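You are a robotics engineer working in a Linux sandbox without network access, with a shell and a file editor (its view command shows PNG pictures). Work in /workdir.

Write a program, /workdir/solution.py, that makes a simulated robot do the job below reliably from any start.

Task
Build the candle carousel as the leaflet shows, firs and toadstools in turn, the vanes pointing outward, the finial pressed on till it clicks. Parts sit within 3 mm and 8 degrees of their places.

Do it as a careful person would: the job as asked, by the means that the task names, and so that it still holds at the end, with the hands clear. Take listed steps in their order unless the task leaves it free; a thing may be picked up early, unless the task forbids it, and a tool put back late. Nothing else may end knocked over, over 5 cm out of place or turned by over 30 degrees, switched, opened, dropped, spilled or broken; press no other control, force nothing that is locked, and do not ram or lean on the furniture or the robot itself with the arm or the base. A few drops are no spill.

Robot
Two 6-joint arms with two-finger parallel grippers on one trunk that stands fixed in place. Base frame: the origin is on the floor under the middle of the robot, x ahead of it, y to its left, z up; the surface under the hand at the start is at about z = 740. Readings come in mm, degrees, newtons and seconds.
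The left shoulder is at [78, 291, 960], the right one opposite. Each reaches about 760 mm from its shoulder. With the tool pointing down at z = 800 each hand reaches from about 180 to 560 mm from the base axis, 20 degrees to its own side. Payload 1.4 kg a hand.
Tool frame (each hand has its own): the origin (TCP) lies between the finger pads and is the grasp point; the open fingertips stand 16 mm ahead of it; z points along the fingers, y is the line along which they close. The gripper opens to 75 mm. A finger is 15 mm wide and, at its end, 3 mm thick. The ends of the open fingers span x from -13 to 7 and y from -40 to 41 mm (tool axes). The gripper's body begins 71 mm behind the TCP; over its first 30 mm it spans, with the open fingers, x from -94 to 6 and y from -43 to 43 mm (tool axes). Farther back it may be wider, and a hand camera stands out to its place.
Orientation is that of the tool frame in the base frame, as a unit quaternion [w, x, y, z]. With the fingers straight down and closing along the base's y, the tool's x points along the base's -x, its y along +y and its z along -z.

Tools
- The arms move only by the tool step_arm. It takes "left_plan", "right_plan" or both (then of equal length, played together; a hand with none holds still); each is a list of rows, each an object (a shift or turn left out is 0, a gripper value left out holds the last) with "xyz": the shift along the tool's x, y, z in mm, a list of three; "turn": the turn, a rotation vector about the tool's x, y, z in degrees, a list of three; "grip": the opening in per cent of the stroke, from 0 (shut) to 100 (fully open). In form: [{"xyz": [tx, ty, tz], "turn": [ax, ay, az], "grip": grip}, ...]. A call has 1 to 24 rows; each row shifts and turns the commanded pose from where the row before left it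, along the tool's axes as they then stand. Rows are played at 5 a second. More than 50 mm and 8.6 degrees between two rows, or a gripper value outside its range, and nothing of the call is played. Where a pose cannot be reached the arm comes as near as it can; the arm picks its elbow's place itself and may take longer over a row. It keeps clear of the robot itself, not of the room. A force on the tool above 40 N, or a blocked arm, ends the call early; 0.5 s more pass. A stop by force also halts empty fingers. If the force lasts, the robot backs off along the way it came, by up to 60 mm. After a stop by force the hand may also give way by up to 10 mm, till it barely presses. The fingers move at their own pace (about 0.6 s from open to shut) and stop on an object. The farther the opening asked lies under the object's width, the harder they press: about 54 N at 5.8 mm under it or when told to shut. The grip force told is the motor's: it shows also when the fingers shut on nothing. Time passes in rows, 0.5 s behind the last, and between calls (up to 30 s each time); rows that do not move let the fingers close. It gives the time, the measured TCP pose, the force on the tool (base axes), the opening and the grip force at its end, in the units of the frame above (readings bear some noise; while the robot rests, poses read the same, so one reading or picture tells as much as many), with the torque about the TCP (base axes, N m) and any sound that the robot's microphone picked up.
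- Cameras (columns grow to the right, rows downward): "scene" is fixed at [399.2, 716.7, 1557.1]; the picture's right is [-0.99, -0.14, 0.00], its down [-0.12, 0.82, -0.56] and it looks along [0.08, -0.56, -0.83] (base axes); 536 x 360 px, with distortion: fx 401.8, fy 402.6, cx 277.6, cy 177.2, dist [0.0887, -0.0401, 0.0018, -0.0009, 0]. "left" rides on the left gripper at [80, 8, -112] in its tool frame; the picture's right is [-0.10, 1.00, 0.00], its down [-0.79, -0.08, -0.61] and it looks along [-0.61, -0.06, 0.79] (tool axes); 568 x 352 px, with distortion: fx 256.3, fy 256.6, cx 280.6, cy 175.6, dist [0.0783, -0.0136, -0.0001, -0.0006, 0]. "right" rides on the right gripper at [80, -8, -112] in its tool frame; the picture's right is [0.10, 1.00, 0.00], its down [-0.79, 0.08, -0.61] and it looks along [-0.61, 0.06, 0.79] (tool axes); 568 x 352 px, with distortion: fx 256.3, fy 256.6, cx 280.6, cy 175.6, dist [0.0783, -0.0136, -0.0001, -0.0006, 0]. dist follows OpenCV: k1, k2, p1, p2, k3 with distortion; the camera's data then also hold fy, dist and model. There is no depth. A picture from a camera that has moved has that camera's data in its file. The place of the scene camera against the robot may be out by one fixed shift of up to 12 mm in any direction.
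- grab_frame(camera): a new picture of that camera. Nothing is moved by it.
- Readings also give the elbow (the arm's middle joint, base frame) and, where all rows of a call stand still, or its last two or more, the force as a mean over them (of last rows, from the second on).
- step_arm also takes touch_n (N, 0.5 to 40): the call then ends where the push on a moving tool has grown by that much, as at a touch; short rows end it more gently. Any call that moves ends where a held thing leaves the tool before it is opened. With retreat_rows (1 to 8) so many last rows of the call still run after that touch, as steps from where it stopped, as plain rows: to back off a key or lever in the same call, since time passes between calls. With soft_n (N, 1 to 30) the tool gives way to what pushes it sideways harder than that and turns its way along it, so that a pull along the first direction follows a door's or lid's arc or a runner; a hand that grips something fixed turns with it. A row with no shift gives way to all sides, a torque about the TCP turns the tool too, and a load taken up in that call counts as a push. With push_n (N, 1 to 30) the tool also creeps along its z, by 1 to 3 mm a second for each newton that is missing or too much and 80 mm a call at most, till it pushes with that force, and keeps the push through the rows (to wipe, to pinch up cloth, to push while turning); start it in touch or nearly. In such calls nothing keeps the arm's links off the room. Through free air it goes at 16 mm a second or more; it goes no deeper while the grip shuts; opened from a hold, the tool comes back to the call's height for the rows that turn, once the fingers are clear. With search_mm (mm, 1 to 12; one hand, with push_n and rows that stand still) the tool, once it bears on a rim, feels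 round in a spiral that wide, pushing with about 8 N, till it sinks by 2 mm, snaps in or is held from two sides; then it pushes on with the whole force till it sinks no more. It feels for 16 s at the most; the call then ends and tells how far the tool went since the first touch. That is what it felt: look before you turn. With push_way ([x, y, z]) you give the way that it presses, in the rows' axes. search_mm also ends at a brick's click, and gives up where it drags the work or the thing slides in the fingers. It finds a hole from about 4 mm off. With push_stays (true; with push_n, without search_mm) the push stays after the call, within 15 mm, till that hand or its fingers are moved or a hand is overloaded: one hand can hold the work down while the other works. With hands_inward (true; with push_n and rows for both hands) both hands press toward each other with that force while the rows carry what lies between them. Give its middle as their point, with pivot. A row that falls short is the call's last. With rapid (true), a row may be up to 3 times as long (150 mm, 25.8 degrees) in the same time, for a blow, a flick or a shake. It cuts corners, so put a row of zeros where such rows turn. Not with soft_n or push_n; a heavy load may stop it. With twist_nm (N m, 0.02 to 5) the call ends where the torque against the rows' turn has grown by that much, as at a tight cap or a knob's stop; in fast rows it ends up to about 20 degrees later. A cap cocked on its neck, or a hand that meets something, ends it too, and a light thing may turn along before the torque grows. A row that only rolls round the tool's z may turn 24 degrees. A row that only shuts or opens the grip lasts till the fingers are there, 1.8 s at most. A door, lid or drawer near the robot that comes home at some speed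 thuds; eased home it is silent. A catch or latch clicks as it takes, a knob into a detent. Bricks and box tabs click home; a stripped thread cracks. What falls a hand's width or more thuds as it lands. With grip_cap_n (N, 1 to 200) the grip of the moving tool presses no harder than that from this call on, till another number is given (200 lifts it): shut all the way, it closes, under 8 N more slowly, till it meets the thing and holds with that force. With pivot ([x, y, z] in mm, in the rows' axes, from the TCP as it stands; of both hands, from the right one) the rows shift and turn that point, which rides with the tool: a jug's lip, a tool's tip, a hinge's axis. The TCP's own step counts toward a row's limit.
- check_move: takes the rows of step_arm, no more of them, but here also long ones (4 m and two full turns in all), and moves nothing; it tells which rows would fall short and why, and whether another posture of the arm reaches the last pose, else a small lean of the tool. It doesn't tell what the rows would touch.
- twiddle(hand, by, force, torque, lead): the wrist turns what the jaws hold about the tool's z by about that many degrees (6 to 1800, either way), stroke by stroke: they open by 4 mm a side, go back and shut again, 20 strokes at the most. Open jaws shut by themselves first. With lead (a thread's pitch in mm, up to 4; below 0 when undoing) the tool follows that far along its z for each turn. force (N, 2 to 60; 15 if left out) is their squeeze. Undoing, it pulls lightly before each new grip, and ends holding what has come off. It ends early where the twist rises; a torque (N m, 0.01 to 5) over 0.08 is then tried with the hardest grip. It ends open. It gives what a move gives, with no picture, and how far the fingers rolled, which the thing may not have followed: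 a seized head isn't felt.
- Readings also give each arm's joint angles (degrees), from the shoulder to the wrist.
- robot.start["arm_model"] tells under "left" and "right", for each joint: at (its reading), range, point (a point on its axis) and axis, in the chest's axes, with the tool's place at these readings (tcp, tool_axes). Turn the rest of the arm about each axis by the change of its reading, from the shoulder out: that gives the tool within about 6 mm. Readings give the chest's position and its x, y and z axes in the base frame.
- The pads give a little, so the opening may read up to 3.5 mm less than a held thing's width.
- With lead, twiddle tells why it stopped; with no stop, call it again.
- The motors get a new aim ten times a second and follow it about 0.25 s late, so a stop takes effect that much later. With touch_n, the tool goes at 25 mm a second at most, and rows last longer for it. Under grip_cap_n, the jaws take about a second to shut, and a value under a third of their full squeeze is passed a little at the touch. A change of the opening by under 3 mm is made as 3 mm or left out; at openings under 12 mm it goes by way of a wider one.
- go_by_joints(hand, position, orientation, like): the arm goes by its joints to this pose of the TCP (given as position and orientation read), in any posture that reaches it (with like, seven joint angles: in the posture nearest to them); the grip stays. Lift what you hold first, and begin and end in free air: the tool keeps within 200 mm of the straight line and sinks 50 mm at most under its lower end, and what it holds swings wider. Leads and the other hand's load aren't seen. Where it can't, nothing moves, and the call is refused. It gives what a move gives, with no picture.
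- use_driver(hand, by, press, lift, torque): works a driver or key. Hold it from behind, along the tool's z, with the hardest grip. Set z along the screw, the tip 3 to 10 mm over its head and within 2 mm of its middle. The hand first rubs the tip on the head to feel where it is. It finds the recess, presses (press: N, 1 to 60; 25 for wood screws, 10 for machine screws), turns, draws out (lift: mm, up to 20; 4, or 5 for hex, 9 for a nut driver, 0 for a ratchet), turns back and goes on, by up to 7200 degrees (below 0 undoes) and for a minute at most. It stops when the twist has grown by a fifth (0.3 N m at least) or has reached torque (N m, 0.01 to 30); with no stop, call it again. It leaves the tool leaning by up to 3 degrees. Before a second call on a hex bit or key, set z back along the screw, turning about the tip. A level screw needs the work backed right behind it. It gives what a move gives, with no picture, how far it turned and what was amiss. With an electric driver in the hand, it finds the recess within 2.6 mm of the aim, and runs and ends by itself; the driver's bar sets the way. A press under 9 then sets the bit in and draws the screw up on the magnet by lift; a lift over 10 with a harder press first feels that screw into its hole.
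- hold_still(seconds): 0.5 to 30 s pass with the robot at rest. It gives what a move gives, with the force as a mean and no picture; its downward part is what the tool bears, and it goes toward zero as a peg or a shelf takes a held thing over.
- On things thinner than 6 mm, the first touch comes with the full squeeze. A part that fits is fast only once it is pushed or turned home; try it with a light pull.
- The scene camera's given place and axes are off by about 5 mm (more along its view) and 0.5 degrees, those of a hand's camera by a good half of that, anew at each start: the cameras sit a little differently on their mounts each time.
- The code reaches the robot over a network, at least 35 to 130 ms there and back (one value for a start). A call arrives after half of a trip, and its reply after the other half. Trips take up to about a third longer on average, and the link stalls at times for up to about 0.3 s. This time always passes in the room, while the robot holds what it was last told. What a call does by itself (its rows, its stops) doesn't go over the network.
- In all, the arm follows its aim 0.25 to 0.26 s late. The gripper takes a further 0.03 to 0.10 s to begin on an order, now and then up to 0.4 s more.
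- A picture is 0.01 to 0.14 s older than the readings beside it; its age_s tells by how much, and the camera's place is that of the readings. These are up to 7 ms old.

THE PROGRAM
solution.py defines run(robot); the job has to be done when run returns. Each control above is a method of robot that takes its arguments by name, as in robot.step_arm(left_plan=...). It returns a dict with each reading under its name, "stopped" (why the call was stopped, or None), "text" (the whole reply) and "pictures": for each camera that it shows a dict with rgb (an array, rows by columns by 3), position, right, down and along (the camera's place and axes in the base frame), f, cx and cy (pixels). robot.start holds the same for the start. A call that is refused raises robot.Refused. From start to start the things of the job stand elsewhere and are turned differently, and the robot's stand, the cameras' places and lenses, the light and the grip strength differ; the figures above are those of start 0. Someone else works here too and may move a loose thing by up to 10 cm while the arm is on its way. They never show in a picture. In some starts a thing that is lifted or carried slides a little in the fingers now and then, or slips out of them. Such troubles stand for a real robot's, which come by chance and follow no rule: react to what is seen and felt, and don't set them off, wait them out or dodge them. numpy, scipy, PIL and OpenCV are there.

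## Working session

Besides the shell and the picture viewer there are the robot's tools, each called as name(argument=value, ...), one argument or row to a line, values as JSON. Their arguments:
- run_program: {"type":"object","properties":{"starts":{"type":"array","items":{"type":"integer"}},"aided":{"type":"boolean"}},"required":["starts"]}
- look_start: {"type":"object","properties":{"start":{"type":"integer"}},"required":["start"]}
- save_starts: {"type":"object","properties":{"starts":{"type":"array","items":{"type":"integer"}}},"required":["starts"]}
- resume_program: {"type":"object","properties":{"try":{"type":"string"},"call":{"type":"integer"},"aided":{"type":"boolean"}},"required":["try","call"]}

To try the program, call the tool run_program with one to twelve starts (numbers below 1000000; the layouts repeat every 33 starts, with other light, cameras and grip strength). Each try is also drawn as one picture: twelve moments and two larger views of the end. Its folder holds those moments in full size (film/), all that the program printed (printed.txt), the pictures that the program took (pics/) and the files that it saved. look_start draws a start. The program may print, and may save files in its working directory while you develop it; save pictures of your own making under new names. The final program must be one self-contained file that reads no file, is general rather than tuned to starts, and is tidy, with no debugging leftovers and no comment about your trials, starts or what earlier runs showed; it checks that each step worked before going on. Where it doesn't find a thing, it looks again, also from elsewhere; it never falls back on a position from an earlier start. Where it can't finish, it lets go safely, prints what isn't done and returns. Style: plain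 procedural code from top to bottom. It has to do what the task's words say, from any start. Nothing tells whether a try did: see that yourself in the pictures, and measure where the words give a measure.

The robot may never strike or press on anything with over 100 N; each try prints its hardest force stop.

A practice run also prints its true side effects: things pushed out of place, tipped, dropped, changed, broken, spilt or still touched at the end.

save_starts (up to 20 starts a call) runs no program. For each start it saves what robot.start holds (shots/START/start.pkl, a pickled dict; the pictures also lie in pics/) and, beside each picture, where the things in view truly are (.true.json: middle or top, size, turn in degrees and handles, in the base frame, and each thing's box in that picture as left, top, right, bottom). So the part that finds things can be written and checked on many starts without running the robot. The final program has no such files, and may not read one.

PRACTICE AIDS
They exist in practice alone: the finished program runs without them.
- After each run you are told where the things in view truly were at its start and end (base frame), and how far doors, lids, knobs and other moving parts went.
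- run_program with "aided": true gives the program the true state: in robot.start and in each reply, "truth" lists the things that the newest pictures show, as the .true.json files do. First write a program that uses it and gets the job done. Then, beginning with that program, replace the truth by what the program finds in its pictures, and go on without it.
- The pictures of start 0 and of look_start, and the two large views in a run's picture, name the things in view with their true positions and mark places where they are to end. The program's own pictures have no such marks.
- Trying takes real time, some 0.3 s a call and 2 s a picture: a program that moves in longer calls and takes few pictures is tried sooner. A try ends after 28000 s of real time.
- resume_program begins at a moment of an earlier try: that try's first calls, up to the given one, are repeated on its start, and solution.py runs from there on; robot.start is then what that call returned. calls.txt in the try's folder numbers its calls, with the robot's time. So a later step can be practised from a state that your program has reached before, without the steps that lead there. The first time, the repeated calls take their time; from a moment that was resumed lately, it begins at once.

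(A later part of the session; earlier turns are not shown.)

```bash
cd /workdir; cat src/e_move.py src/f_look.py
```

```text
# ---------------------------------------------------------------- keeping clear of things

def thinned(points, step):
    """Fewer of a gripper's points: so far apart near the fingertips, and wider with the distance from them."""
    level = np.round(np.log2(1 + norm(points) / 30))[:, None]
    return points[np.unique(np.c_[np.round(points / step / 2 ** level), level], axis=0, return_index=True)[1]]


GRIPPER = RANDOM.permutation([(*point, side) for side, body in ((-1, FINGERS[-1]), (1, FINGERS[1]), (0, PALM))
                              for point in thinned(body.skin, 2.5)])
ARM_RADIUS = 55
STAND_POINTS = skin([block((80, 166), (-430, 430), (800, 860))], 8)


def leaflet_on(ends, back):
    """A search tree over the face of the leaflet, from the two ends of its foot and the way it leans."""
    along, up = grid(np.linspace(0, 1, 80), np.arange(0, 300, 6))
    return cKDTree(ends[0] + np.outer(along, ends[1] - ends[0]) + np.outer(up, UP + 0.33 * back))


def gripper_points(gap, stride=1):
    """Points on a gripper with one gap or several, and how much room each of them needs."""
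    return GRIPPER[::stride, :3] + np.multiply.outer(gap, GRIPPER[::stride, 3:] / 2 * Y), 1.5 + norm(GRIPPER[::stride, :3]) / 16


def body_points(hand, q, gap, load=None, stride=1):
    """Points on a hand, its load and (the last ten) its arm for rows of joints, and the room that each needs."""
    points, needs = gripper_points(gap, stride)
    load = np.zeros((0, 3)) if load is None else load[::stride]
    _, elbow, _, wrist, tool = (nudged(hand.origin, hand.errors[6:]) @ link for link in links(q + hand.errors[:6]))
    groups = [apply(tool @ hand.fix, points), apply(tool @ hand.fix, load),
              apply(elbow, np.outer(np.linspace(0, 1, 7), FOREARM)), apply(wrist, block(0, 0, (0, 45, 80)))]
    return np.concatenate(groups, 1), np.r_[needs, [1.5] * len(load), [ARM_RADIUS] * 10]


def own_room(q):
    """How much room the hand and its camera have beside their own upper arm."""
    shoulder, *_, tool = links(q)
    points = apply(inv(shoulder) @ tool, [(104, 24, -122), (104, -24, -122), (0, 0, 10)])
    return norm(points - np.clip(points[..., 2:], -80, UPPER_ARM) * UP).min(-1) - ARM_RADIUS


def floor_height(points):
    """The height of the mat, or of the table beside it."""
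    x, y = points[..., 0], points[..., 1]
    return np.where((x > MAT_X[0] - 3) & (x < MAT_X[1] + 3) & (abs(y) < MAT_Y[1] + 3), 0, TABLE_Z)


def surroundings(job, hand, ignore=(), partner=(0,)):
    """Search trees over what a hand must not touch, each with the extra room it needs.

    The other arm counts where it is, lowered by each of the heights under partner.
    """
    things = [apply(world(part), part.shape.skin) for part in job.parts
              if part is not hand.held and part not in ignore]
    fixed = [KIT.skin[KIT.skin[:, 2] > 1], job.leaflet.data, apply(job.stand.T, STAND_POINTS)]
    clouds = [(np.concatenate(fixed + things), 0)]
    if partner:
        second = other(job, hand)
        points = body_points(second, second.q[None], second.gap)[0] - np.outer(partner, UP)[:, None]
        clouds += [(points[:, :-10].reshape(-1, 3), 28), (points[:, -10:].reshape(-1, 3), ARM_RADIUS + 20)]
    return [Bag(tree=cKDTree(cloud, balanced_tree=False), extra=extra, low=cloud.min(0), high=cloud.max(0))
            for cloud, extra in clouds]


def room(around, points, needs, enough=10):
    """For each row of points the least room, up to enough, that they have beyond their needs."""
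    spare = points[..., 2] - floor_height(points) - (needs - 2)
    for cloud in around:
        reach = needs + cloud.extra + enough
        near = ((points > cloud.low - reach[:, None]) & (points < cloud.high + reach[:, None])).all(-1)
        for group in (near & (needs < 6), near & (needs >= 6) & (needs < 30), near & (needs >= 30)):
            if group.any():
                column = np.nonzero(group)[1]
                distance = cloud.tree.query(points[group], distance_upper_bound=reach[column].max())[0]
                spare[group] = np.minimum(spare[group], distance - needs[column] - cloud.extra)
    return np.minimum(spare.min(-1), enough)


def load_points(hand):
    return None if hand.held is None else apply(hand.held.T, hand.held.shape.skin[::3])


def between(a, b, step):
    """Rows of joints from a to b, about so many mm apart at the hand, that start and end gently."""
    poses = links(a + np.linspace(0, 1, 9)[:, None] * (b - a))[-1]
    steps = offset(poses[:-1], poses[1:])
    length = 8 * np.maximum(norm(steps[:, :3]), 5 * norm(steps[:, 3:])).max()
    share = np.linspace(0, 1, int(1.5 * length / step) + 2)[1:, None]
    return a + share ** 2 * (3 - 2 * share) * (b - a)


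# ---------------------------------------------------------------- moving

def record(job, reply):
    for hand in job.hands:
        hand.q = solve_joints(inv(hand.foot) @ read_pose(reply, hand.name))
        hand.gap, hand.force = reply[hand.name + '_finger_gap'], np.array(reply[hand.name + '_force'])
        hand.tool = node(tool_pose(hand))
        if hand.held is not None:
            hand.held.parent = hand.tool
    return reply


def forget(job, part):
    """Drops a part, and what it carries, from the known ones, and notes where to look for it."""
    for rider in riders(job, part):
        forget(job, rider)
    job.parts.remove(part)
    job.last_seen = apply(world(part), part.shape.middle)
    for hand in job.hands:
        hand.held = None if hand.held is part else hand.held


def riders(job, wheel):
    return [part for part in job.parts if part.parent is wheel]


def regain(job, hand):
    """Gives the arm a known aim again, just above where it stands, after a call that ended early."""
    aim = joints_for(hand, at(0, 0, 3) @ tool_pose(hand))
    hand.aim = np.clip(aim if joint_room(aim) > -4 else hand.q, *(JOINT_LIMITS + (1, -1)).T)
    pose = hand.foot @ links(hand.aim)[-1]
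    try:
        record(job, job.robot.go_by_joints(hand=hand.name, position=pose[:3, 3].tolist(),
                                           orientation=np.roll(Rotation.from_matrix(pose[:3, :3]).as_quat(), 1).tolist()))
    except job.robot.Refused:
        hand.aim = hand.q.copy()


def row_size(a, b):
    """The step between two rows of joints, as a share of the longest that is allowed."""
    step = offset(links(a)[-1], links(b)[-1])
    return max(norm(step[:3]) / 47, norm(step[3:]) / 8.1)


def play(job, hand, path):
    """Commands rows of joints. Returns whether they were all played."""
    path = [q for a, b in zip([hand.aim, *path], path)
            for q in np.linspace(a, b, 2 if row_size(a, b) < 1 else int(1.3 * row_size(a, b)) + 2)[1:]]
    for first in range(0, len(path), 24):
        poses = links(np.array([hand.aim, *path[first:first + 24]]))[-1]
        steps = inv(poses[:-1]) @ poses[1:]
        plan = [dict(xyz=step[:3, 3].tolist(), turn=turn_vector(step).tolist()) for step in steps]
        reply = record(job, job.robot.step_arm(**{hand.name + '_plan': plan}))
        hand.aim = np.array(path[first + len(plan) - 1])
        job.clicked |= 'click' in reply['text']
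        if reply['stopped'] or 'out of reach' in reply['text']:
            DEBUG('STOP', hand.name, reply['stopped'], odd(reply))  #DEV
            regain(job, hand)
            return False
    return True


def waysides(hand, q):
    """Rows of joints by which a hand may leave a pose, or come to it."""
    tool = tool_pose(hand, q)
    outward = unit(tool[:3, 3] * (1, 1, 0))
    poses = [at(0, 0, lift) @ tool for lift in (50, 100, 170)]
    poses += [at(0, 0, 20) @ tool @ at(0, 0, -60), frame(40 * outward + 60 * UP) @ tool, frame(50 * outward + 10 * UP) @ tool]
    tucked = [q + share * (np.r_[q[0], REST[1:]] - q) for share in (0.4, 1)]
    return [q] + [way for way in [*joints_for(hand, np.array(poses)), *tucked] if joint_room(way) > -2]


def way_out(hand, q, spare, is_free):
    """Rows of joints that lead from a pose to ever more room, found by trying short moves at random."""
    chain = [q]
    for size in (8, 14, 24, 40):
        tool = tool_pose(hand, chain[-1])
        drift = RANDOM.dirichlet((1, 1), 80) @ [UP, -tool[:3, 2]]
        steps = RANDOM.normal(size=(80, 6)) * size * (0.5, 0.5, 0.5, 0.2, 0.2, 0.2) + np.c_[size * drift, 0 * drift]
        rows = joints_for(hand, nudged(tool, steps))
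        rows = rows[joint_room(rows) > min(-2, joint_room(q))]
        roomiest = rows[np.argsort(-spare(rows, 60, 5))[:6]] if len(rows) else []
        chain += next(([row] for row in roomiest if is_free(chain[-1], row, 0)), [])
    return chain


def route(job, hand, goal, around=None):
    """Corners of a free way from where the hand is to the goal's joints, or None. A roomy way is preferred."""
    around = around or surroundings(job, hand)
    load, ends, known = load_points(hand), np.array([hand.q, goal]), {}

    def spare(q, enough=15, stride=1):
        return np.minimum(room(around, *body_points(hand, q, hand.gap, load, stride), enough), own_room(q))

    def is_free(a, b, growth):
        key = (a.tobytes(), b.tobytes(), growth)
        if key not in known:
            path = between(a, b, 18)
            distances = norm(links(path)[-1][:, None, :3, 3] - links(ends)[-1][:, :3, 3])
            wanted = np.minimum(12, (least + growth * distances).min(1))
            known[key] = all((spare(path[k::4]) >= wanted[k::4] - 1).all() for k in range(min(4, len(path))))
        return known[key]

    least = spare(ends)
    for growth in (0.2, 0.03, 0, 0, 0):
        out, back = ([end] if growth else way_out(hand, end, spare, is_free) for end in ends)
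        ways = [[a, b] for a in waysides(hand, out[-1]) for b in waysides(hand, back[-1])]
        ways += [[a, REST * (hand.side * share, 1, 1, 1, 1, 1), b] for a, b in ways for share in (-3, 1)]
        for way in sorted(ways, key=lambda way: norm(np.diff([out[-1], *way, back[-1]], axis=0)).sum() + 5 * len(way)):
            corners = [*out, *way, *back[::-1]]
            legs = [(a, b) for a, b in zip(corners, corners[1:]) if norm(a - b) > 1e-6]
            if all(known.get((a.tobytes(), b.tobytes(), growth), True) for a, b in legs) and all(
                    is_free(a, b, growth) for a, b in legs):
                return [b for a, b in legs]
    return None


REST = np.array([8.0, -18, 12, 75, 0, 0])


def follow(job, hand, corners, step=36):
    path = [q for a, b in zip([hand.aim, *corners], corners) for q in between(a, b, step)]
    return play(job, hand, path)


def travel(job, hand, goal):
    """Goes to the goal's joints by a free way."""
    corners = route(job, hand, goal) if joint_room(goal) > -4 else None
    if corners is None or not follow(job, hand, corners):
        hand.shunned.append(np.nan_to_num(goal))
        raise Setback(f'the {hand.name} hand did not get to its goal')


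def rest(job, hand):
    hand.fix = np.eye(4)
    if norm(hand.aim - REST * (hand.side, 1, 1, 1, 1, 1)) > 1:
        travel(job, hand, REST * (hand.side, 1, 1, 1, 1, 1))


def set_grip(job, hand, gap):
    record(job, job.robot.step_arm(**{hand.name + '_plan': [dict(grip=float(np.clip(gap / 0.75, 0, 100)))]}))


LAG = np.array([0.25, 0.5, 0.45, 0.35, 0.4, 0.3])
SHAKE = np.array([0.3, 0.7, -0.5, 0.5, -0.45, 0.35])


def line_to(hand, goal, rows, pivot=(0, 0, 0)):
    """Rows of joints that take the tool straight to a pose."""
    start = tool_pose(hand)
    return joints_for(hand, nudged(start, np.linspace(0, 1, rows + 1)[1:, None] * offset(start, goal, pivot), pivot))


def glide(job, hand, goal, step=8):
    """Moves straight to a pose, with each joint aimed ahead by what its friction makes it lag."""
    way = offset(tool_pose(hand), goal)
    path = line_to(hand, goal, int(max(norm(way[:3]), 4 * norm(way[3:])) / step) + 2)
    if joint_room(path).min() < -4:
        return False
    return play(job, hand, path + LAG * np.clip((path[-1] - hand.q) / 0.15, -1, 1))


def shaken(path, first, last):
    """A path with a fading tremble on it, which frees the joints from their friction."""
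    sizes = np.minimum(np.linspace(first, last, len(path)), 0.95 / row_size(path[0] - SHAKE, path[0] + SHAKE))
    return path + (sizes * (-1) ** np.arange(len(path)))[:, None] * SHAKE


def run_up(hand, goal, way, tremble):
    """Rows of joints that tremble a way off a pose and then come to it briskly, which ends alike each time."""
    line = joints_for(hand, frame(np.outer(np.linspace(1, 0, 4 if norm(way) < 15 else 7), way)) @ goal)
    if joint_room(line).min() < -4:
        raise Setback(f'the {hand.name} hand cannot reach its goal')
    lead = LAG * np.clip((line[-1] - line[0]) / 0.15, -1, 1)
    return np.r_[line[:1], shaken(np.tile(line[0], (23 - len(line), 1)), tremble, 1), line[:1], line[1:] + lead]


def sink(job, hand, depth, rows, tremble=0):
    """Lowers the hand's aim, so that it pushes on where it can't follow."""
    path = hand.aim + np.linspace(0, 1, rows + 1)[1:, None] * (joints_for(hand, at(0, 0, -depth) @ tool_pose(hand)) - hand.q)
    ending = shaken(np.tile(path[-1], (8, 1)), tremble, 0) if tremble else path[:0]
    if joint_room(path[-1]) < -9 or not play(job, hand, np.r_[shaken(path, tremble, tremble), ending]):
        raise Setback(f'the {hand.name} hand was stopped on its way down')


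# ---------------------------------------------------------------- looking

def ramp(value, low, high):
    return np.clip((value - low) / (high - low), 0, 1)


def colour_maps(view):
    """How much each pixel looks like each material, from 0 to 255. The mat's colour serves as the neutral grey."""
    r, g, b = cv2.split(np.log(view.image + 4) - np.float32(np.median(view.hand.greys, 0)))
    red = ramp(r - 2 * g + b, 0.08, 0.3) * ramp(r - g, 0.15, 0.35)
    green, gold = ramp(2 * g - r - b, 0.12, 0.35) * (1 - ramp(r - g, 0.05, 0.22)), ramp(g - b, 0.4, 0.75)
    warm, plain, anything = ramp(r - b, 0.08, 0.25), (1 - red) * (1 - green), np.ones_like(r)
    pale = plain * (1 - ramp(r - b, 0.22, 0.38))
    maps = (warm * plain * (1 - ramp(g - b, 0.5, 0.9)), plain * (1 - warm), red, green,
            plain * (1 - ramp(g - b, 0.1, 0.3)), gold, anything, anything, pale, pale * ramp(g - np.median(g[g > 3.5]), 0, 0.2))
    return np.uint8(255 * np.array(maps))


def mat_colours(job, view):
    """A list with the logarithm of the mat's colour in a view; it is empty where too little of the mat shows."""
    points = block(np.arange(-200, 110, 14), np.arange(-390, 391, 14), 0)
    seen = apply(inv(world(view.camera)), points)
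    uv = project(view, seen)
    good = in_picture(view, uv) & (seen[:, 2] > 50)
    good[good] = in_sight(eye(view), points[good], [*view.blockers, job.kit])
    if good.sum() < 100:
        return []
    logs = np.log(sample(view.image, uv[good][None])[0] + 4)
    return [np.median(logs - logs.mean(1, keepdims=True), 0)]


def take_picture(job, hand):
    picture = job.robot.grab_frame(camera=hand.name)['pictures'][hand.name]
    tool, second = hand.tool, other(job, hand)
    return Bag(hand=hand, tool=tool, camera=node(hand.mount, tool), rgb=picture['rgb'], likeness=None, ridges=None,
               image=cv2.GaussianBlur(picture['rgb'].astype(np.float32), (0, 0), 0.6),
               size=np.array(picture['rgb'].shape[1::-1]), focal=np.array([picture['f'], picture.get('fy', picture['f'])]),
               centre=np.array([picture['cx'], picture['cy']]), distortion=np.array(picture.get('dist', np.zeros(5))),
               blockers=[*gripper_nodes(hand, tool, 1.2), *gripper_nodes(second, second.tool, 3.5), job.stand])


def fit_mount(hand, views):
    """Finds where the camera sits on the gripper from the outlines of the fingers."""
    tool = node(np.eye(4))
    camera = node(hand.mount, tool)
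    pairs = []
    for view in views:
        fingers = [node(finger.T, tool, finger.shape) for finger in view.blockers[:2]]
        pairs += [(Bag(**{**vars(view), 'camera': camera, 'blockers': fingers, 'likeness': None}), f) for f in fingers]
    fit(pairs, [loose(camera, spread(3, 0.15))], [], (8, 5, 3, 2, 1.5))
    hand.mount = camera.T


def mat_pattern(cell):
    """The kit as seen from above: 1 for wood, -1 for the mat and 0 where either may be."""
    x, y = np.meshgrid(np.arange(-330, 331, cell), np.arange(-330, 331, cell))
    pattern = np.where((x > MAT_X[0]) & (x < MAT_X[1]) & (abs(y) < 260), -1, 0)
    wood = cKDTree(KIT.skin[KIT.skin[:, 2] > 3, :2]).query(np.dstack([x, y]), distance_upper_bound=cell)[0] < cell
    return np.where(wood, 2, pattern).astype(np.float32)


def mask_of(view, bodies, width=7):
    mask = np.zeros(view.rgb.shape[:2], np.uint8)
    for body in bodies:
        to_camera = inv(world(view.camera)) @ world(body)
        for solid in body.shape.solids:
            points = apply(to_camera, solid)
            if (points[:, 2] > 5).all():
                cv2.fillConvexPoly(mask, cv2.convexHull(project(view, points).round().astype(np.int32)), 1)
    return cv2.dilate(mask, np.ones((width, width), np.uint8)) > 0


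def search_kit(hand, view, cell=6):
    """Finds the kit anywhere in a view, and sets the arm's origin and the view's tool pose by it."""
    red, _, blue = np.moveaxis(view.image, 2, 0)
    warmth = (red - blue) / (red + blue + 20)
    usable = ~mask_of(view, view.blockers[:3]) & (red + blue > 50)
    level = cv2.threshold(np.uint8(np.clip(warmth[usable], -0.2, 0.25) * 500 + 110), 0, 1, cv2.THRESH_OTSU)[0]
    woody = np.clip((warmth * 500 + 110 - level) / 25, -1, 1).astype(np.float32) * usable
    pattern = mat_pattern(cell)
    half = len(pattern) // 2
    xs, ys = np.arange(-100, 1150, cell), np.arange(-700, 800, cell)
    ground = np.dstack([*np.meshgrid(xs, ys), np.full((len(ys), len(xs)), 760)])
    best = (-np.inf,)
    for tilt in np.transpose(grid((-4, 0, 4), (-4, 0, 4))):
        tool = nudged(hand.foot @ links(hand.q)[-1], np.r_[0, 0, 0, tilt, 0])
        points = apply(inv(tool @ hand.mount), ground)
        uv = project(view, points)
        plan = sample(woody, uv) * (in_picture(view, uv) & (points[..., 2] > 50))
        for yaw in range(-39, 40, 3):
            turned = cv2.warpAffine(pattern, cv2.getRotationMatrix2D((half, half), -yaw, 1), pattern.shape)
            _, score, _, (i, j) = cv2.minMaxLoc(cv2.matchTemplate(plan.astype(np.float32), turned, cv2.TM_CCORR))
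            best = max(best, (score, tool, at(xs[i + half], ys[j + half], 749) @ spin(yaw)), key=lambda b: b[0])
    hand.origin, view.tool.T = inv(best[2]) @ hand.foot, inv(best[2]) @ best[1]


def place_stand(job):
    """Places the robot's stand by where the hands truly are when they read a pose in front of it."""
    known = [hand for hand in job.hands if hand.sightings]
    read = np.array([at(300, 250 * hand.side, 880) @ pointing(0, 10) for hand in known])
    true = np.array([tool_pose(hand, solve_joints(inv(hand.foot) @ pose)) for hand, pose in zip(known, read)])
    ahead = np.cross(true[0, :3, 3] - true[1, :3, 3], UP) if len(known) == 2 else known[0].origin[:3, 0]
    heading = spin(np.degrees(np.arctan2(ahead[1], ahead[0])))
    job.stand.T = frame(true[:, :3, 3].mean(0)) @ heading @ frame(-read[:, :3, 3].mean(0))


def scene(job):
    return [job.kit, *job.parts]


def look(job, hand):
    """Takes a picture and finds from the kit in it where the camera truly was."""
    view = take_picture(job, hand)
    if hand.sightings:
        slopes = error_slopes(hand, hand.q[None])[1][0]
        doubt = slopes @ hand.doubt @ slopes.T + 2 * UNEXPLAINED
    else:
        fit_mount(hand, [view])
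        view.camera.T = hand.mount
        search_kit(hand, view)
        doubt = spread(20, 3)
    view.likeness = colour_maps(view)
    prior, fits = view.tool.T, []
    for widening in (1, 6):
        view.tool.T = prior
        unknown = loose(view.tool, widening * doubt)
        widths = [w for w in (18, 12, 8, 5, 3) if w < 7.5 * np.sqrt(widening * np.trace(doubt[3:, 3:]))] + [2, 1.2]
        marks = [part for part in job.parts if part.steady or widening > 1 and all(part is not h.held for h in job.hands)]
        lines, weight = fit([(view, body) for body in (job.kit, *marks)], [unknown], scene(job), widths)
        match, count = agreement(lines)
        fits.append(Bag(match=match * (count > 80), count=count, T=view.tool.T, weight=weight, news=weight - unknown.weight))
        if match > 0.58 and count > 300:
            break
    best = max(fits, key=lambda fit: (fit.match - 0.3) * np.sqrt(fit.count))
    view.found = best.match > 0.45
    view.tool.T, view.doubt = (best.T, np.linalg.inv(best.weight)) if view.found else (prior, 3 * doubt)
    DEBUG('look', hand.name, [(round(f.match, 2), f.count) for f in fits], offset(prior, view.tool.T), quiet=view.found)  #DEV
    if view.found:
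        learn_errors(hand, best.T, best.news)
        place_stand(job)
    if view.found and len(hand.greys) < 12:
        hand.greys += mat_colours(job, view)
    return view


def pointing(heading, pitch, roll=0):
    """The tool's orientation: straight down, pitched forward, and headed so far to the left."""
    return spin(heading) @ spin(180 - np.asarray(pitch, float), Y) @ spin(roll)


def view_poses(hand, target, distances):
    """Reachable joints from which the camera sees a target above its own fingers, and the ways it then looks."""
    heading, pitch, distance, across = grid(range(-180, 180, 12), range(-10, 71, 8), distances, (-0.4, 0, 0.4))
    tools = pointing(heading, pitch)
    ways = (tools[:, :3, :3] @ unit(np.c_[np.full(len(across), -0.33), across, np.ones(len(across))])[..., None])[..., 0]
    tools[:, :3, 3] = target - distance[:, None] * ways - apply(tools, hand.mount[:3, 3])
    q = joints_for(hand, tools)
    good = joint_room(q) > 2
    good[good] = own_room(q[good]) > 15
    return Bag(q=q[good], ways=ways[good], distance=distance[good], across=abs(across[good]), tools=tools[good])


def go_and_look(job, hand, poses, cost, points, ignore=(), partner=(0,)):
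    """Looks from the cheapest of the poses that is free, can be reached and has the points in sight."""
    around = surroundings(job, hand, partner=partner)
    second = other(job, hand)
    bodies = [job.kit, job.stand, *[p for p in job.parts if not any(p is i for i in ignore)],
              *gripper_nodes(second, second.tool, 3)]
    tries = 0
    for k in np.argsort(cost)[:400]:
        if in_sight(apply(poses.tools[k], hand.mount[:3, 3]), points, bodies).mean() < 0.7:
            continue
        if room(around, *body_points(hand, poses.q[k][None], hand.gap, load_points(hand)), enough=15)[0] < 14:
            continue
        corners = route(job, hand, poses.q[k], around)
        if corners is not None and follow(job, hand, corners):
            return look(job, hand)
        tries += 1
        if tries > 5:
            break
    return None


def find_kit(job, hand):
    """Looks over the table from up high until the kit is found."""
    for heading, pitch in ((-25, 20), (-10, 30), (-40, 25), (-25, 8)):
        pose = at(320, 190 * hand.side, 1000) @ pointing(heading * hand.side, pitch)
        follow(job, hand, [solve_joints(inv(hand.foot) @ pose)])
        view = look(job, hand)
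        if view.found:
            return [view]
    raise Setback(f'the {hand.name} camera does not find the kit')


def look_at(job, hand, target, swing, distances):
    """A slanting view of a place on the table, from so many degrees round from the hand's shoulder, or None."""
    poses = view_poses(hand, target, distances)
    wanted = apply(spin(swing * hand.side), unit((target - hand.origin[:3, 3]) * (1, 1, 0))) * 0.6 - 0.8 * UP
    cost = angle(poses.ways, wanted) + 0.15 * poses.distance + 30 * poses.across + 99 * (poses.tools[:, 2, 3] < 200)
    return go_and_look(job, hand, poses, cost, target + ring(30, 6, 35))


SURVEY = np.array([(-20, 100, -10), (90, 120, 20), (90, 350, -15), (-40, 370, 25), (-150, 240, 45), (-200, 380, 70),
                   (-170, 120, 10), (-170, 350, -30), (0, 420, -50), (-60, 230, -45), (-200, 200, -80), (-225, 20, 20)])


def survey(job, hand, scatter):
    """Views that cover this hand's half of the table from several sides."""
    views = [look_at(job, hand, np.array([x, y * hand.side, 0]), swing, (330, 370, 410))
             for x, y, swing in SURVEY + scatter * RANDOM.normal(size=SURVEY.shape)]
    rest(job, hand)
    return [view for view in views if view is not None and view.found]


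def new_job(robot):
    job = Bag(robot=robot, kit=node(np.eye(4), shape=KIT), parts=[], last_seen=None, surveys=0, clicked=False,
              stand=node(at(-480, -70, -749), shape=STAND, doubt=6),
              leaflet=leaflet_on(block(170, (-380, 380), TABLE_Z), X),
              hands=[new_hand(robot.start, 'left', 1), new_hand(robot.start, 'right', -1)])
    record(job, robot.start)
    return job
```

```bash
cd /workdir; cat src/i_track.py
```

```text
# ---------------------------------------------------------------- following the parts with the cameras
# Each kind has seats on the kit or on a carrier. The depth is how far a part goes down from its first touch.

def seats_on(carrier, poses, depth):
    return Bag(carrier=carrier, poses=poses, depth=depth)


FIGURE_SEATS = seats_on('turntable', frame(ring(33, 4, 26.3)), 7.5)
SEATS = dict(turntable=seats_on(None, [at(0, 0, 7.8)], 21.8), fir=FIGURE_SEATS, toadstool=FIGURE_SEATS,
             pillar=seats_on(None, [T @ at(0, 0, 4.7) for T in PILLAR_HOLES], 13),
             candle=seats_on(None, frame(CUPS + BASE_TOP * UP), 12),
             beam=seats_on(None, [at(0, 0, 112.4) @ spin(90)], 45.4),
             hub=seats_on(None, [at(0, 0, 137.8)], 20),
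             vane=seats_on('hub', spin(np.arange(0, 360, 60)) @ at(28, 0, 10.6), 11.4),
             finial=seats_on('hub', [at(0, 0, 39)], 9))
GUIDES = dict(fir=['turntable'], toadstool=['turntable'], beam=['turntable', 'pillar'], hub=['turntable'],
              vane=['hub'], finial=['hub'])
WHEELS = dict(turntable=90, hub=60)
SEEN = 0.42


def seated(job, *kinds):
    return [part for part in job.parts if part.kind in kinds and part.seat is not None]


def lying(job, *kinds):
    return [part for part in job.parts if part.kind in kinds and part.seat is None and part.parent is None]


def free_seats(job, kind):
    """The empty seats for a kind. Firs and toadstools take theirs in turn."""
    row = SEATS[kind]
    taken = {part.seat.number: part.kind for part in seated(job, *SEATS) if SEATS[part.kind] is row}
    carrier = seated(job, row.carrier)[0] if row.carrier else None
    return [node(T, carrier, depth=row.depth, number=k) for k, T in enumerate(row.poses) if k not in taken
            and (row is not FIGURE_SEATS or all((j - k) % 2 == (name != kind) for j, name in taken.items()))]


def swaying(part):
    """Lets a fit move a seated part as far as it has play on its seat."""
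    if part.kind in WHEELS:
        return loose(part, spread(1, (2, 2, 8)))
    unknown = loose(part, spread(0.5, (2, 2, 4)), SEATS[part.kind].depth * UP * (part.kind != 'beam'))
    unknown.prior = part.seat.T
    return unknown


def with_riders(job, parts):
    return [*parts, *[rider for part in parts for rider in riders(job, part)]]


def fit_together(job, views, parts, unknowns=(), widths=(4, 2, 1.2)):
    """Fits the cameras, the seated parts and the parts that the unknowns free to the views. Returns the contours."""
    bodies = [*parts, *[unknown.node for unknown in unknowns]]
    lines = fit([(view, body) for view in views for body in bodies],
                [*[loose(view.tool, view.doubt) for view in views], *map(swaying, parts), *unknowns], scene(job), widths)[0]
    for view in views:
        if view.tool is view.hand.tool:
            view.hand.fix = inv(modelled_pose(view.hand, view.hand.q, view.hand.errors)) @ view.tool.T
    return lines


def spin_match(job, views, wheel, degrees):
    """How well a wheel's holes, and the parts on it, match the views when it is turned about so far. Also its pose."""
    bodies = [body for body in with_riders(job, [wheel]) if body.kind != 'finial']
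    poses, wheel.T = [body.T for body in bodies], wheel.T @ spin(degrees)
    free = [loose(wheel, spread(0.5, (1, 1, 3))), *map(swaying, bodies[1:])] if bodies[1:] else []
    lines = fit([(view, body) for view in views for body in bodies], free, scene(job), (3, 2) if free else (2,))[0]
    matches = [np.concatenate([[]] + [line.match[(line.left == DARK) | (body is not wheel)]
                                      for line in lines if line.body is body]) for body in bodies]
    result = np.mean([(match.sum() + 3) / (len(match) + 10) for match in matches]), wheel.T
    for body, pose in zip(bodies, poses):
        body.T = pose
    return result


def find_spin(job, views, wheel):
    """Turns the turntable or the hub until its holes, and the parts on it, lie on those in the views."""
    carried = [rider for rider in riders(job, wheel) if rider.kind != 'finial']
    turns = np.arange(-WHEELS[wheel.kind] / 2, WHEELS[wheel.kind] / 2, 3)
    results = [spin_match(job, views, wheel, 0)]
    if carried and results[0][0] > 0.5:
        turns = []
    elif carried:
        for view in views:
            view.covered = mask_of(view, view.blockers + [hand.held for hand in job.hands if hand.held])
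        turns = np.arange(-180, 180, 1.5)
        scores = sum(rate(views, part.shape, wheel.T @ spin(turns) @ part.T, 60) for part in carried)
        peaks = scores == np.max([np.roll(scores, k) for k in range(-8, 9)], 0)
        turns = turns[peaks][np.argsort(-scores[peaks])[:4]]
    results += [spin_match(job, views, wheel, degrees) for degrees in turns]
    turns = np.r_[0, turns]
    best = np.argmax([match for match, _ in results] - 0.05 * ramp(abs(turns), 0, 20))
    DEBUG('spin', wheel.kind, turns[best], str(np.sort([r[0] for r in results])[-4:].round(2)), round(results[0][0], 2), quiet=not best and results[0][0] > .5)  #DEV
    if results[best][0] > 0.33:
        wheel.T = results[best][1]


def follow_wheels(job, views, parts):
    for wheel in parts:
        if wheel.kind in WHEELS:
            find_spin(job, views, wheel)


def find_seated(job, views):
    """Finds the parts that were given up for lost but sit on a seat."""
    for kind, row in SEATS.items():
        for seat in free_seats(job, kind) if row.carrier is None or seated(job, row.carrier) else []:
            part = new_part(kind, world(seat))
            near = views_of(job, views, apply(part.T, MARKS[kind].point), 6) if missing(job, kind) else []
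            if len(near) > 1 and refine(job, part, near, spread(1, 2), (3, 1.5)) > SURE:
                part.T, part.parent, part.seat = inv(world(seat) @ inv(seat.T)) @ part.T, seat.parent, seat
                if is_home(part):
                    job.parts.append(part)
                    follow_wheels(job, near[:3], [part])


def in_hand(part, shift, degrees):
    return loose(part, spread(shift, degrees), apply(inv(part.T), (0, 0, 0)))


def seems_empty(hand):
    return hand.width > 8 and hand.gap < 2


def find_held(job, hand, views):
    """Looks for a held part round where it should be, as it may have slid. Returns how well it then matches."""
    part, poses = hand.held, [hand.held.T]
    for view in views:
        view.covered = mask_of(view, view.blockers)
    steps = RANDOM.normal(size=(4000, 6)) * np.multiply((7, 1, 7, 5, 14, 5), (1, 1, 1, *[part.kind != 'finial'] * 3))
    poses += [inv(world(hand.tool)) @ pose for pose in
              narrowed(views, part.kind, world(hand.tool) @ frame(steps[:, :3]) @ turn(steps[:, 3:]) @ part.T, 4, False)]
    results = []
    for part.T in poses:
        lines = fit([(view, part) for view in views], [in_hand(part, 3, 5)], scene(job), (4, 2, 1.2))[0]
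        results.append((agreement(lines)[0], part.T))
    match, part.T = results[np.argmax([match - 0.06 * bool(k) for k, (match, _) in enumerate(results)])]
    DEBUG('find_held', [round(r[0], 2) for r in results], offset(poses[0], part.T, apply(inv(poses[0]), (0, 0, 0))))  #DEV
    return match


def check_hold(job, hand, views, guides=(), doubt=(1.5, 3)):
    """Fits the held part, and the seated ones that it goes on, to the views. Gives it up if it isn't there."""
    part, before = hand.held, hand.held.T
    lines = fit_together(job, views, with_riders(job, guides), [in_hand(part, *doubt)])
    match, count = agreement(lines, part)
    DEBUG('hold', part.kind, [round(agreement([l for l in lines if l.view is v], part)[0], 2) for v in views], count, hand.gap, offset(before, part.T, apply(inv(before), (0, 0, 0))), quiet=doubt[0] < 1 and match > .6)  #DEV
    if min([line.match.mean() for line in lines if line.body is part and len(line.match) > 20], default=1) < 0.45:
        part.T = before
        match = find_held(job, hand, views)
    if seems_empty(hand) or (match < SEEN and count > 20 and hand.gap < 4):
        PICTURE('lost', views, apply(world(hand.tool), (0, 0, 0)), [part])  #DEV
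        forget(job, part)
        raise Setback(f'the {part.kind} is not in the {hand.name} hand')
    return match


def both_views(job):
    return [look(job, hand) for hand in job.hands]


def watch(job, hand, target, points, descent):
    """Brings a hand's camera to where it sees a target across the other camera's line of sight.

    It looks along the holder's line of closing if it can, and leaves the holder room to come down.
    """
    holder = other(job, hand)
    poses, tool = view_poses(hand, target, (190, 230, 280, 340)), tool_pose(holder)
    cost = (60 * abs(poses.ways @ unit(target - apply(tool, holder.mount[:3, 3]))) - 15 * abs(poses.ways @ tool[:3, 1])
            + 0.2 * poses.distance + 20 * poses.across + 0.5 * abs(angle(poses.ways, -UP) - 60))
    return go_and_look(job, hand, poses, cost + strain(hand, poses.q), points, [holder.held], (0, descent / 2, descent))


def notice_moves(job, view):
    """Forgets the loose parts that aren't where a view should plainly show them."""
    for part in lying(job, *SHAPES):
        if norm(apply(part.T, part.shape.middle) - eye(view)) < 380:
            trial = new_part(part.kind, part.T)
            others = [body for body in scene(job) if body is not part]
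            match, count = agreement(fit([(view, trial)], [loose(trial, spread(1.5, 2))], [*others, trial], (3, 1.5))[0])
            if count > 30 and match < 0.45:  #DEV
                DEBUG('weak', part.kind, round(match, 2), count)  #DEV
            if count > 30 and match < 0.25:
                PICTURE('moved', [view], apply(part.T, part.shape.middle), [part])  #DEV
                forget(job, part)


def see_hole(view, finial):
    """Turns the finial's pose to the hole that a view shows, if it shows one."""
    centre, ways = apply(world(finial), BALL * UP), unit(RANDOM.normal(size=(6000, 3)))
    ways = ways[angle(ways, eye(view) - centre) < 60]
    poses = frame(centre) @ tilt(-world(finial)[:3, 2], ways) @ frame(R=world(finial)[:3, :3]) @ at(0, 0, -BALL)
    uv = pixels(view, apply(poses, np.r_[ring(1.2, 6), ring(5.5, 12, 1)]))
    red = sample(view.image, uv)[..., 0] + 8
    clear = sample(np.float32(mask_of(view, view.blockers, 1)), uv[:, :6]).max(1) == 0
    scores = clear * np.sort(red[:, 6:])[:, 1] / red[:, :6].max(1)
    DEBUG('hole', scores.max().round(2), angle(ways[scores.argmax()], -world(finial)[:3, 2]).round(), angle(ways[scores.argmax()], eye(view) - centre).round())  #DEV
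    if scores.max() > 1.5:
        set_world(finial, poses[scores.argmax()])
        finial.hole_seen = True


def find_hole(job, hand):
    """Shows the finial to the other camera from several sides until its hole is seen."""
    finial, viewer = hand.held, other(job, hand)
    sides = [-finial.T[:3, 2], *unit([(0, 0, 1), (1, 0, 0.3), (-1, 0, 0.3), (0, 1, 0.8), (0, -1, 0.8)])]
    toward = unit((-0.2, viewer.side, 0.5))
    for k, side in enumerate(sides):
        views = [look(job, hand)]
        see_hole(views[0], finial)
        if not finial.hole_seen and not (k and angle(side, sides[0]) < 30):
            q = joints_for(hand, hand.meetings)
            rest(job, viewer)
            travel(job, hand, q[np.argmin(angle(hand.meetings[:, :3, :3] @ side, toward) + 2 * strain(hand, q))])
            centre, way = apply(world(finial), BALL * UP), world(hand.tool)[:3, :3] @ side
            poses = view_poses(viewer, centre, (170, 200, 240))
            cost = angle(poses.ways, -way) + 0.2 * poses.distance + 20 * poses.across
            view = go_and_look(job, viewer, poses, cost, centre + ring(4, 4) + 12 * way, [finial])
            if view is not None:
                views = [look(job, hand), view]
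                meet_views(job, hand, views)
                see_hole(view, finial)
                PICTURE('hole', views, centre, [finial], 20)  #DEV
        if finial.hole_seen:
            fit_together(job, views, [], [loose(finial, spread(0.5, 5), BALL * UP)], (2, 1.2))
            return


def meet_views(job, hand, views):
    """Fits a held part to views in the free air, where each arm's place is less well known to the other."""
    for view in views:
        view.doubt = view.doubt + spread(2.5, 0.3) * (view.hand is not hand)
    fit_together(job, views, [], [in_hand(hand.held, 1, 2)], (12, 8, 5))
    check_hold(job, hand, views)
```

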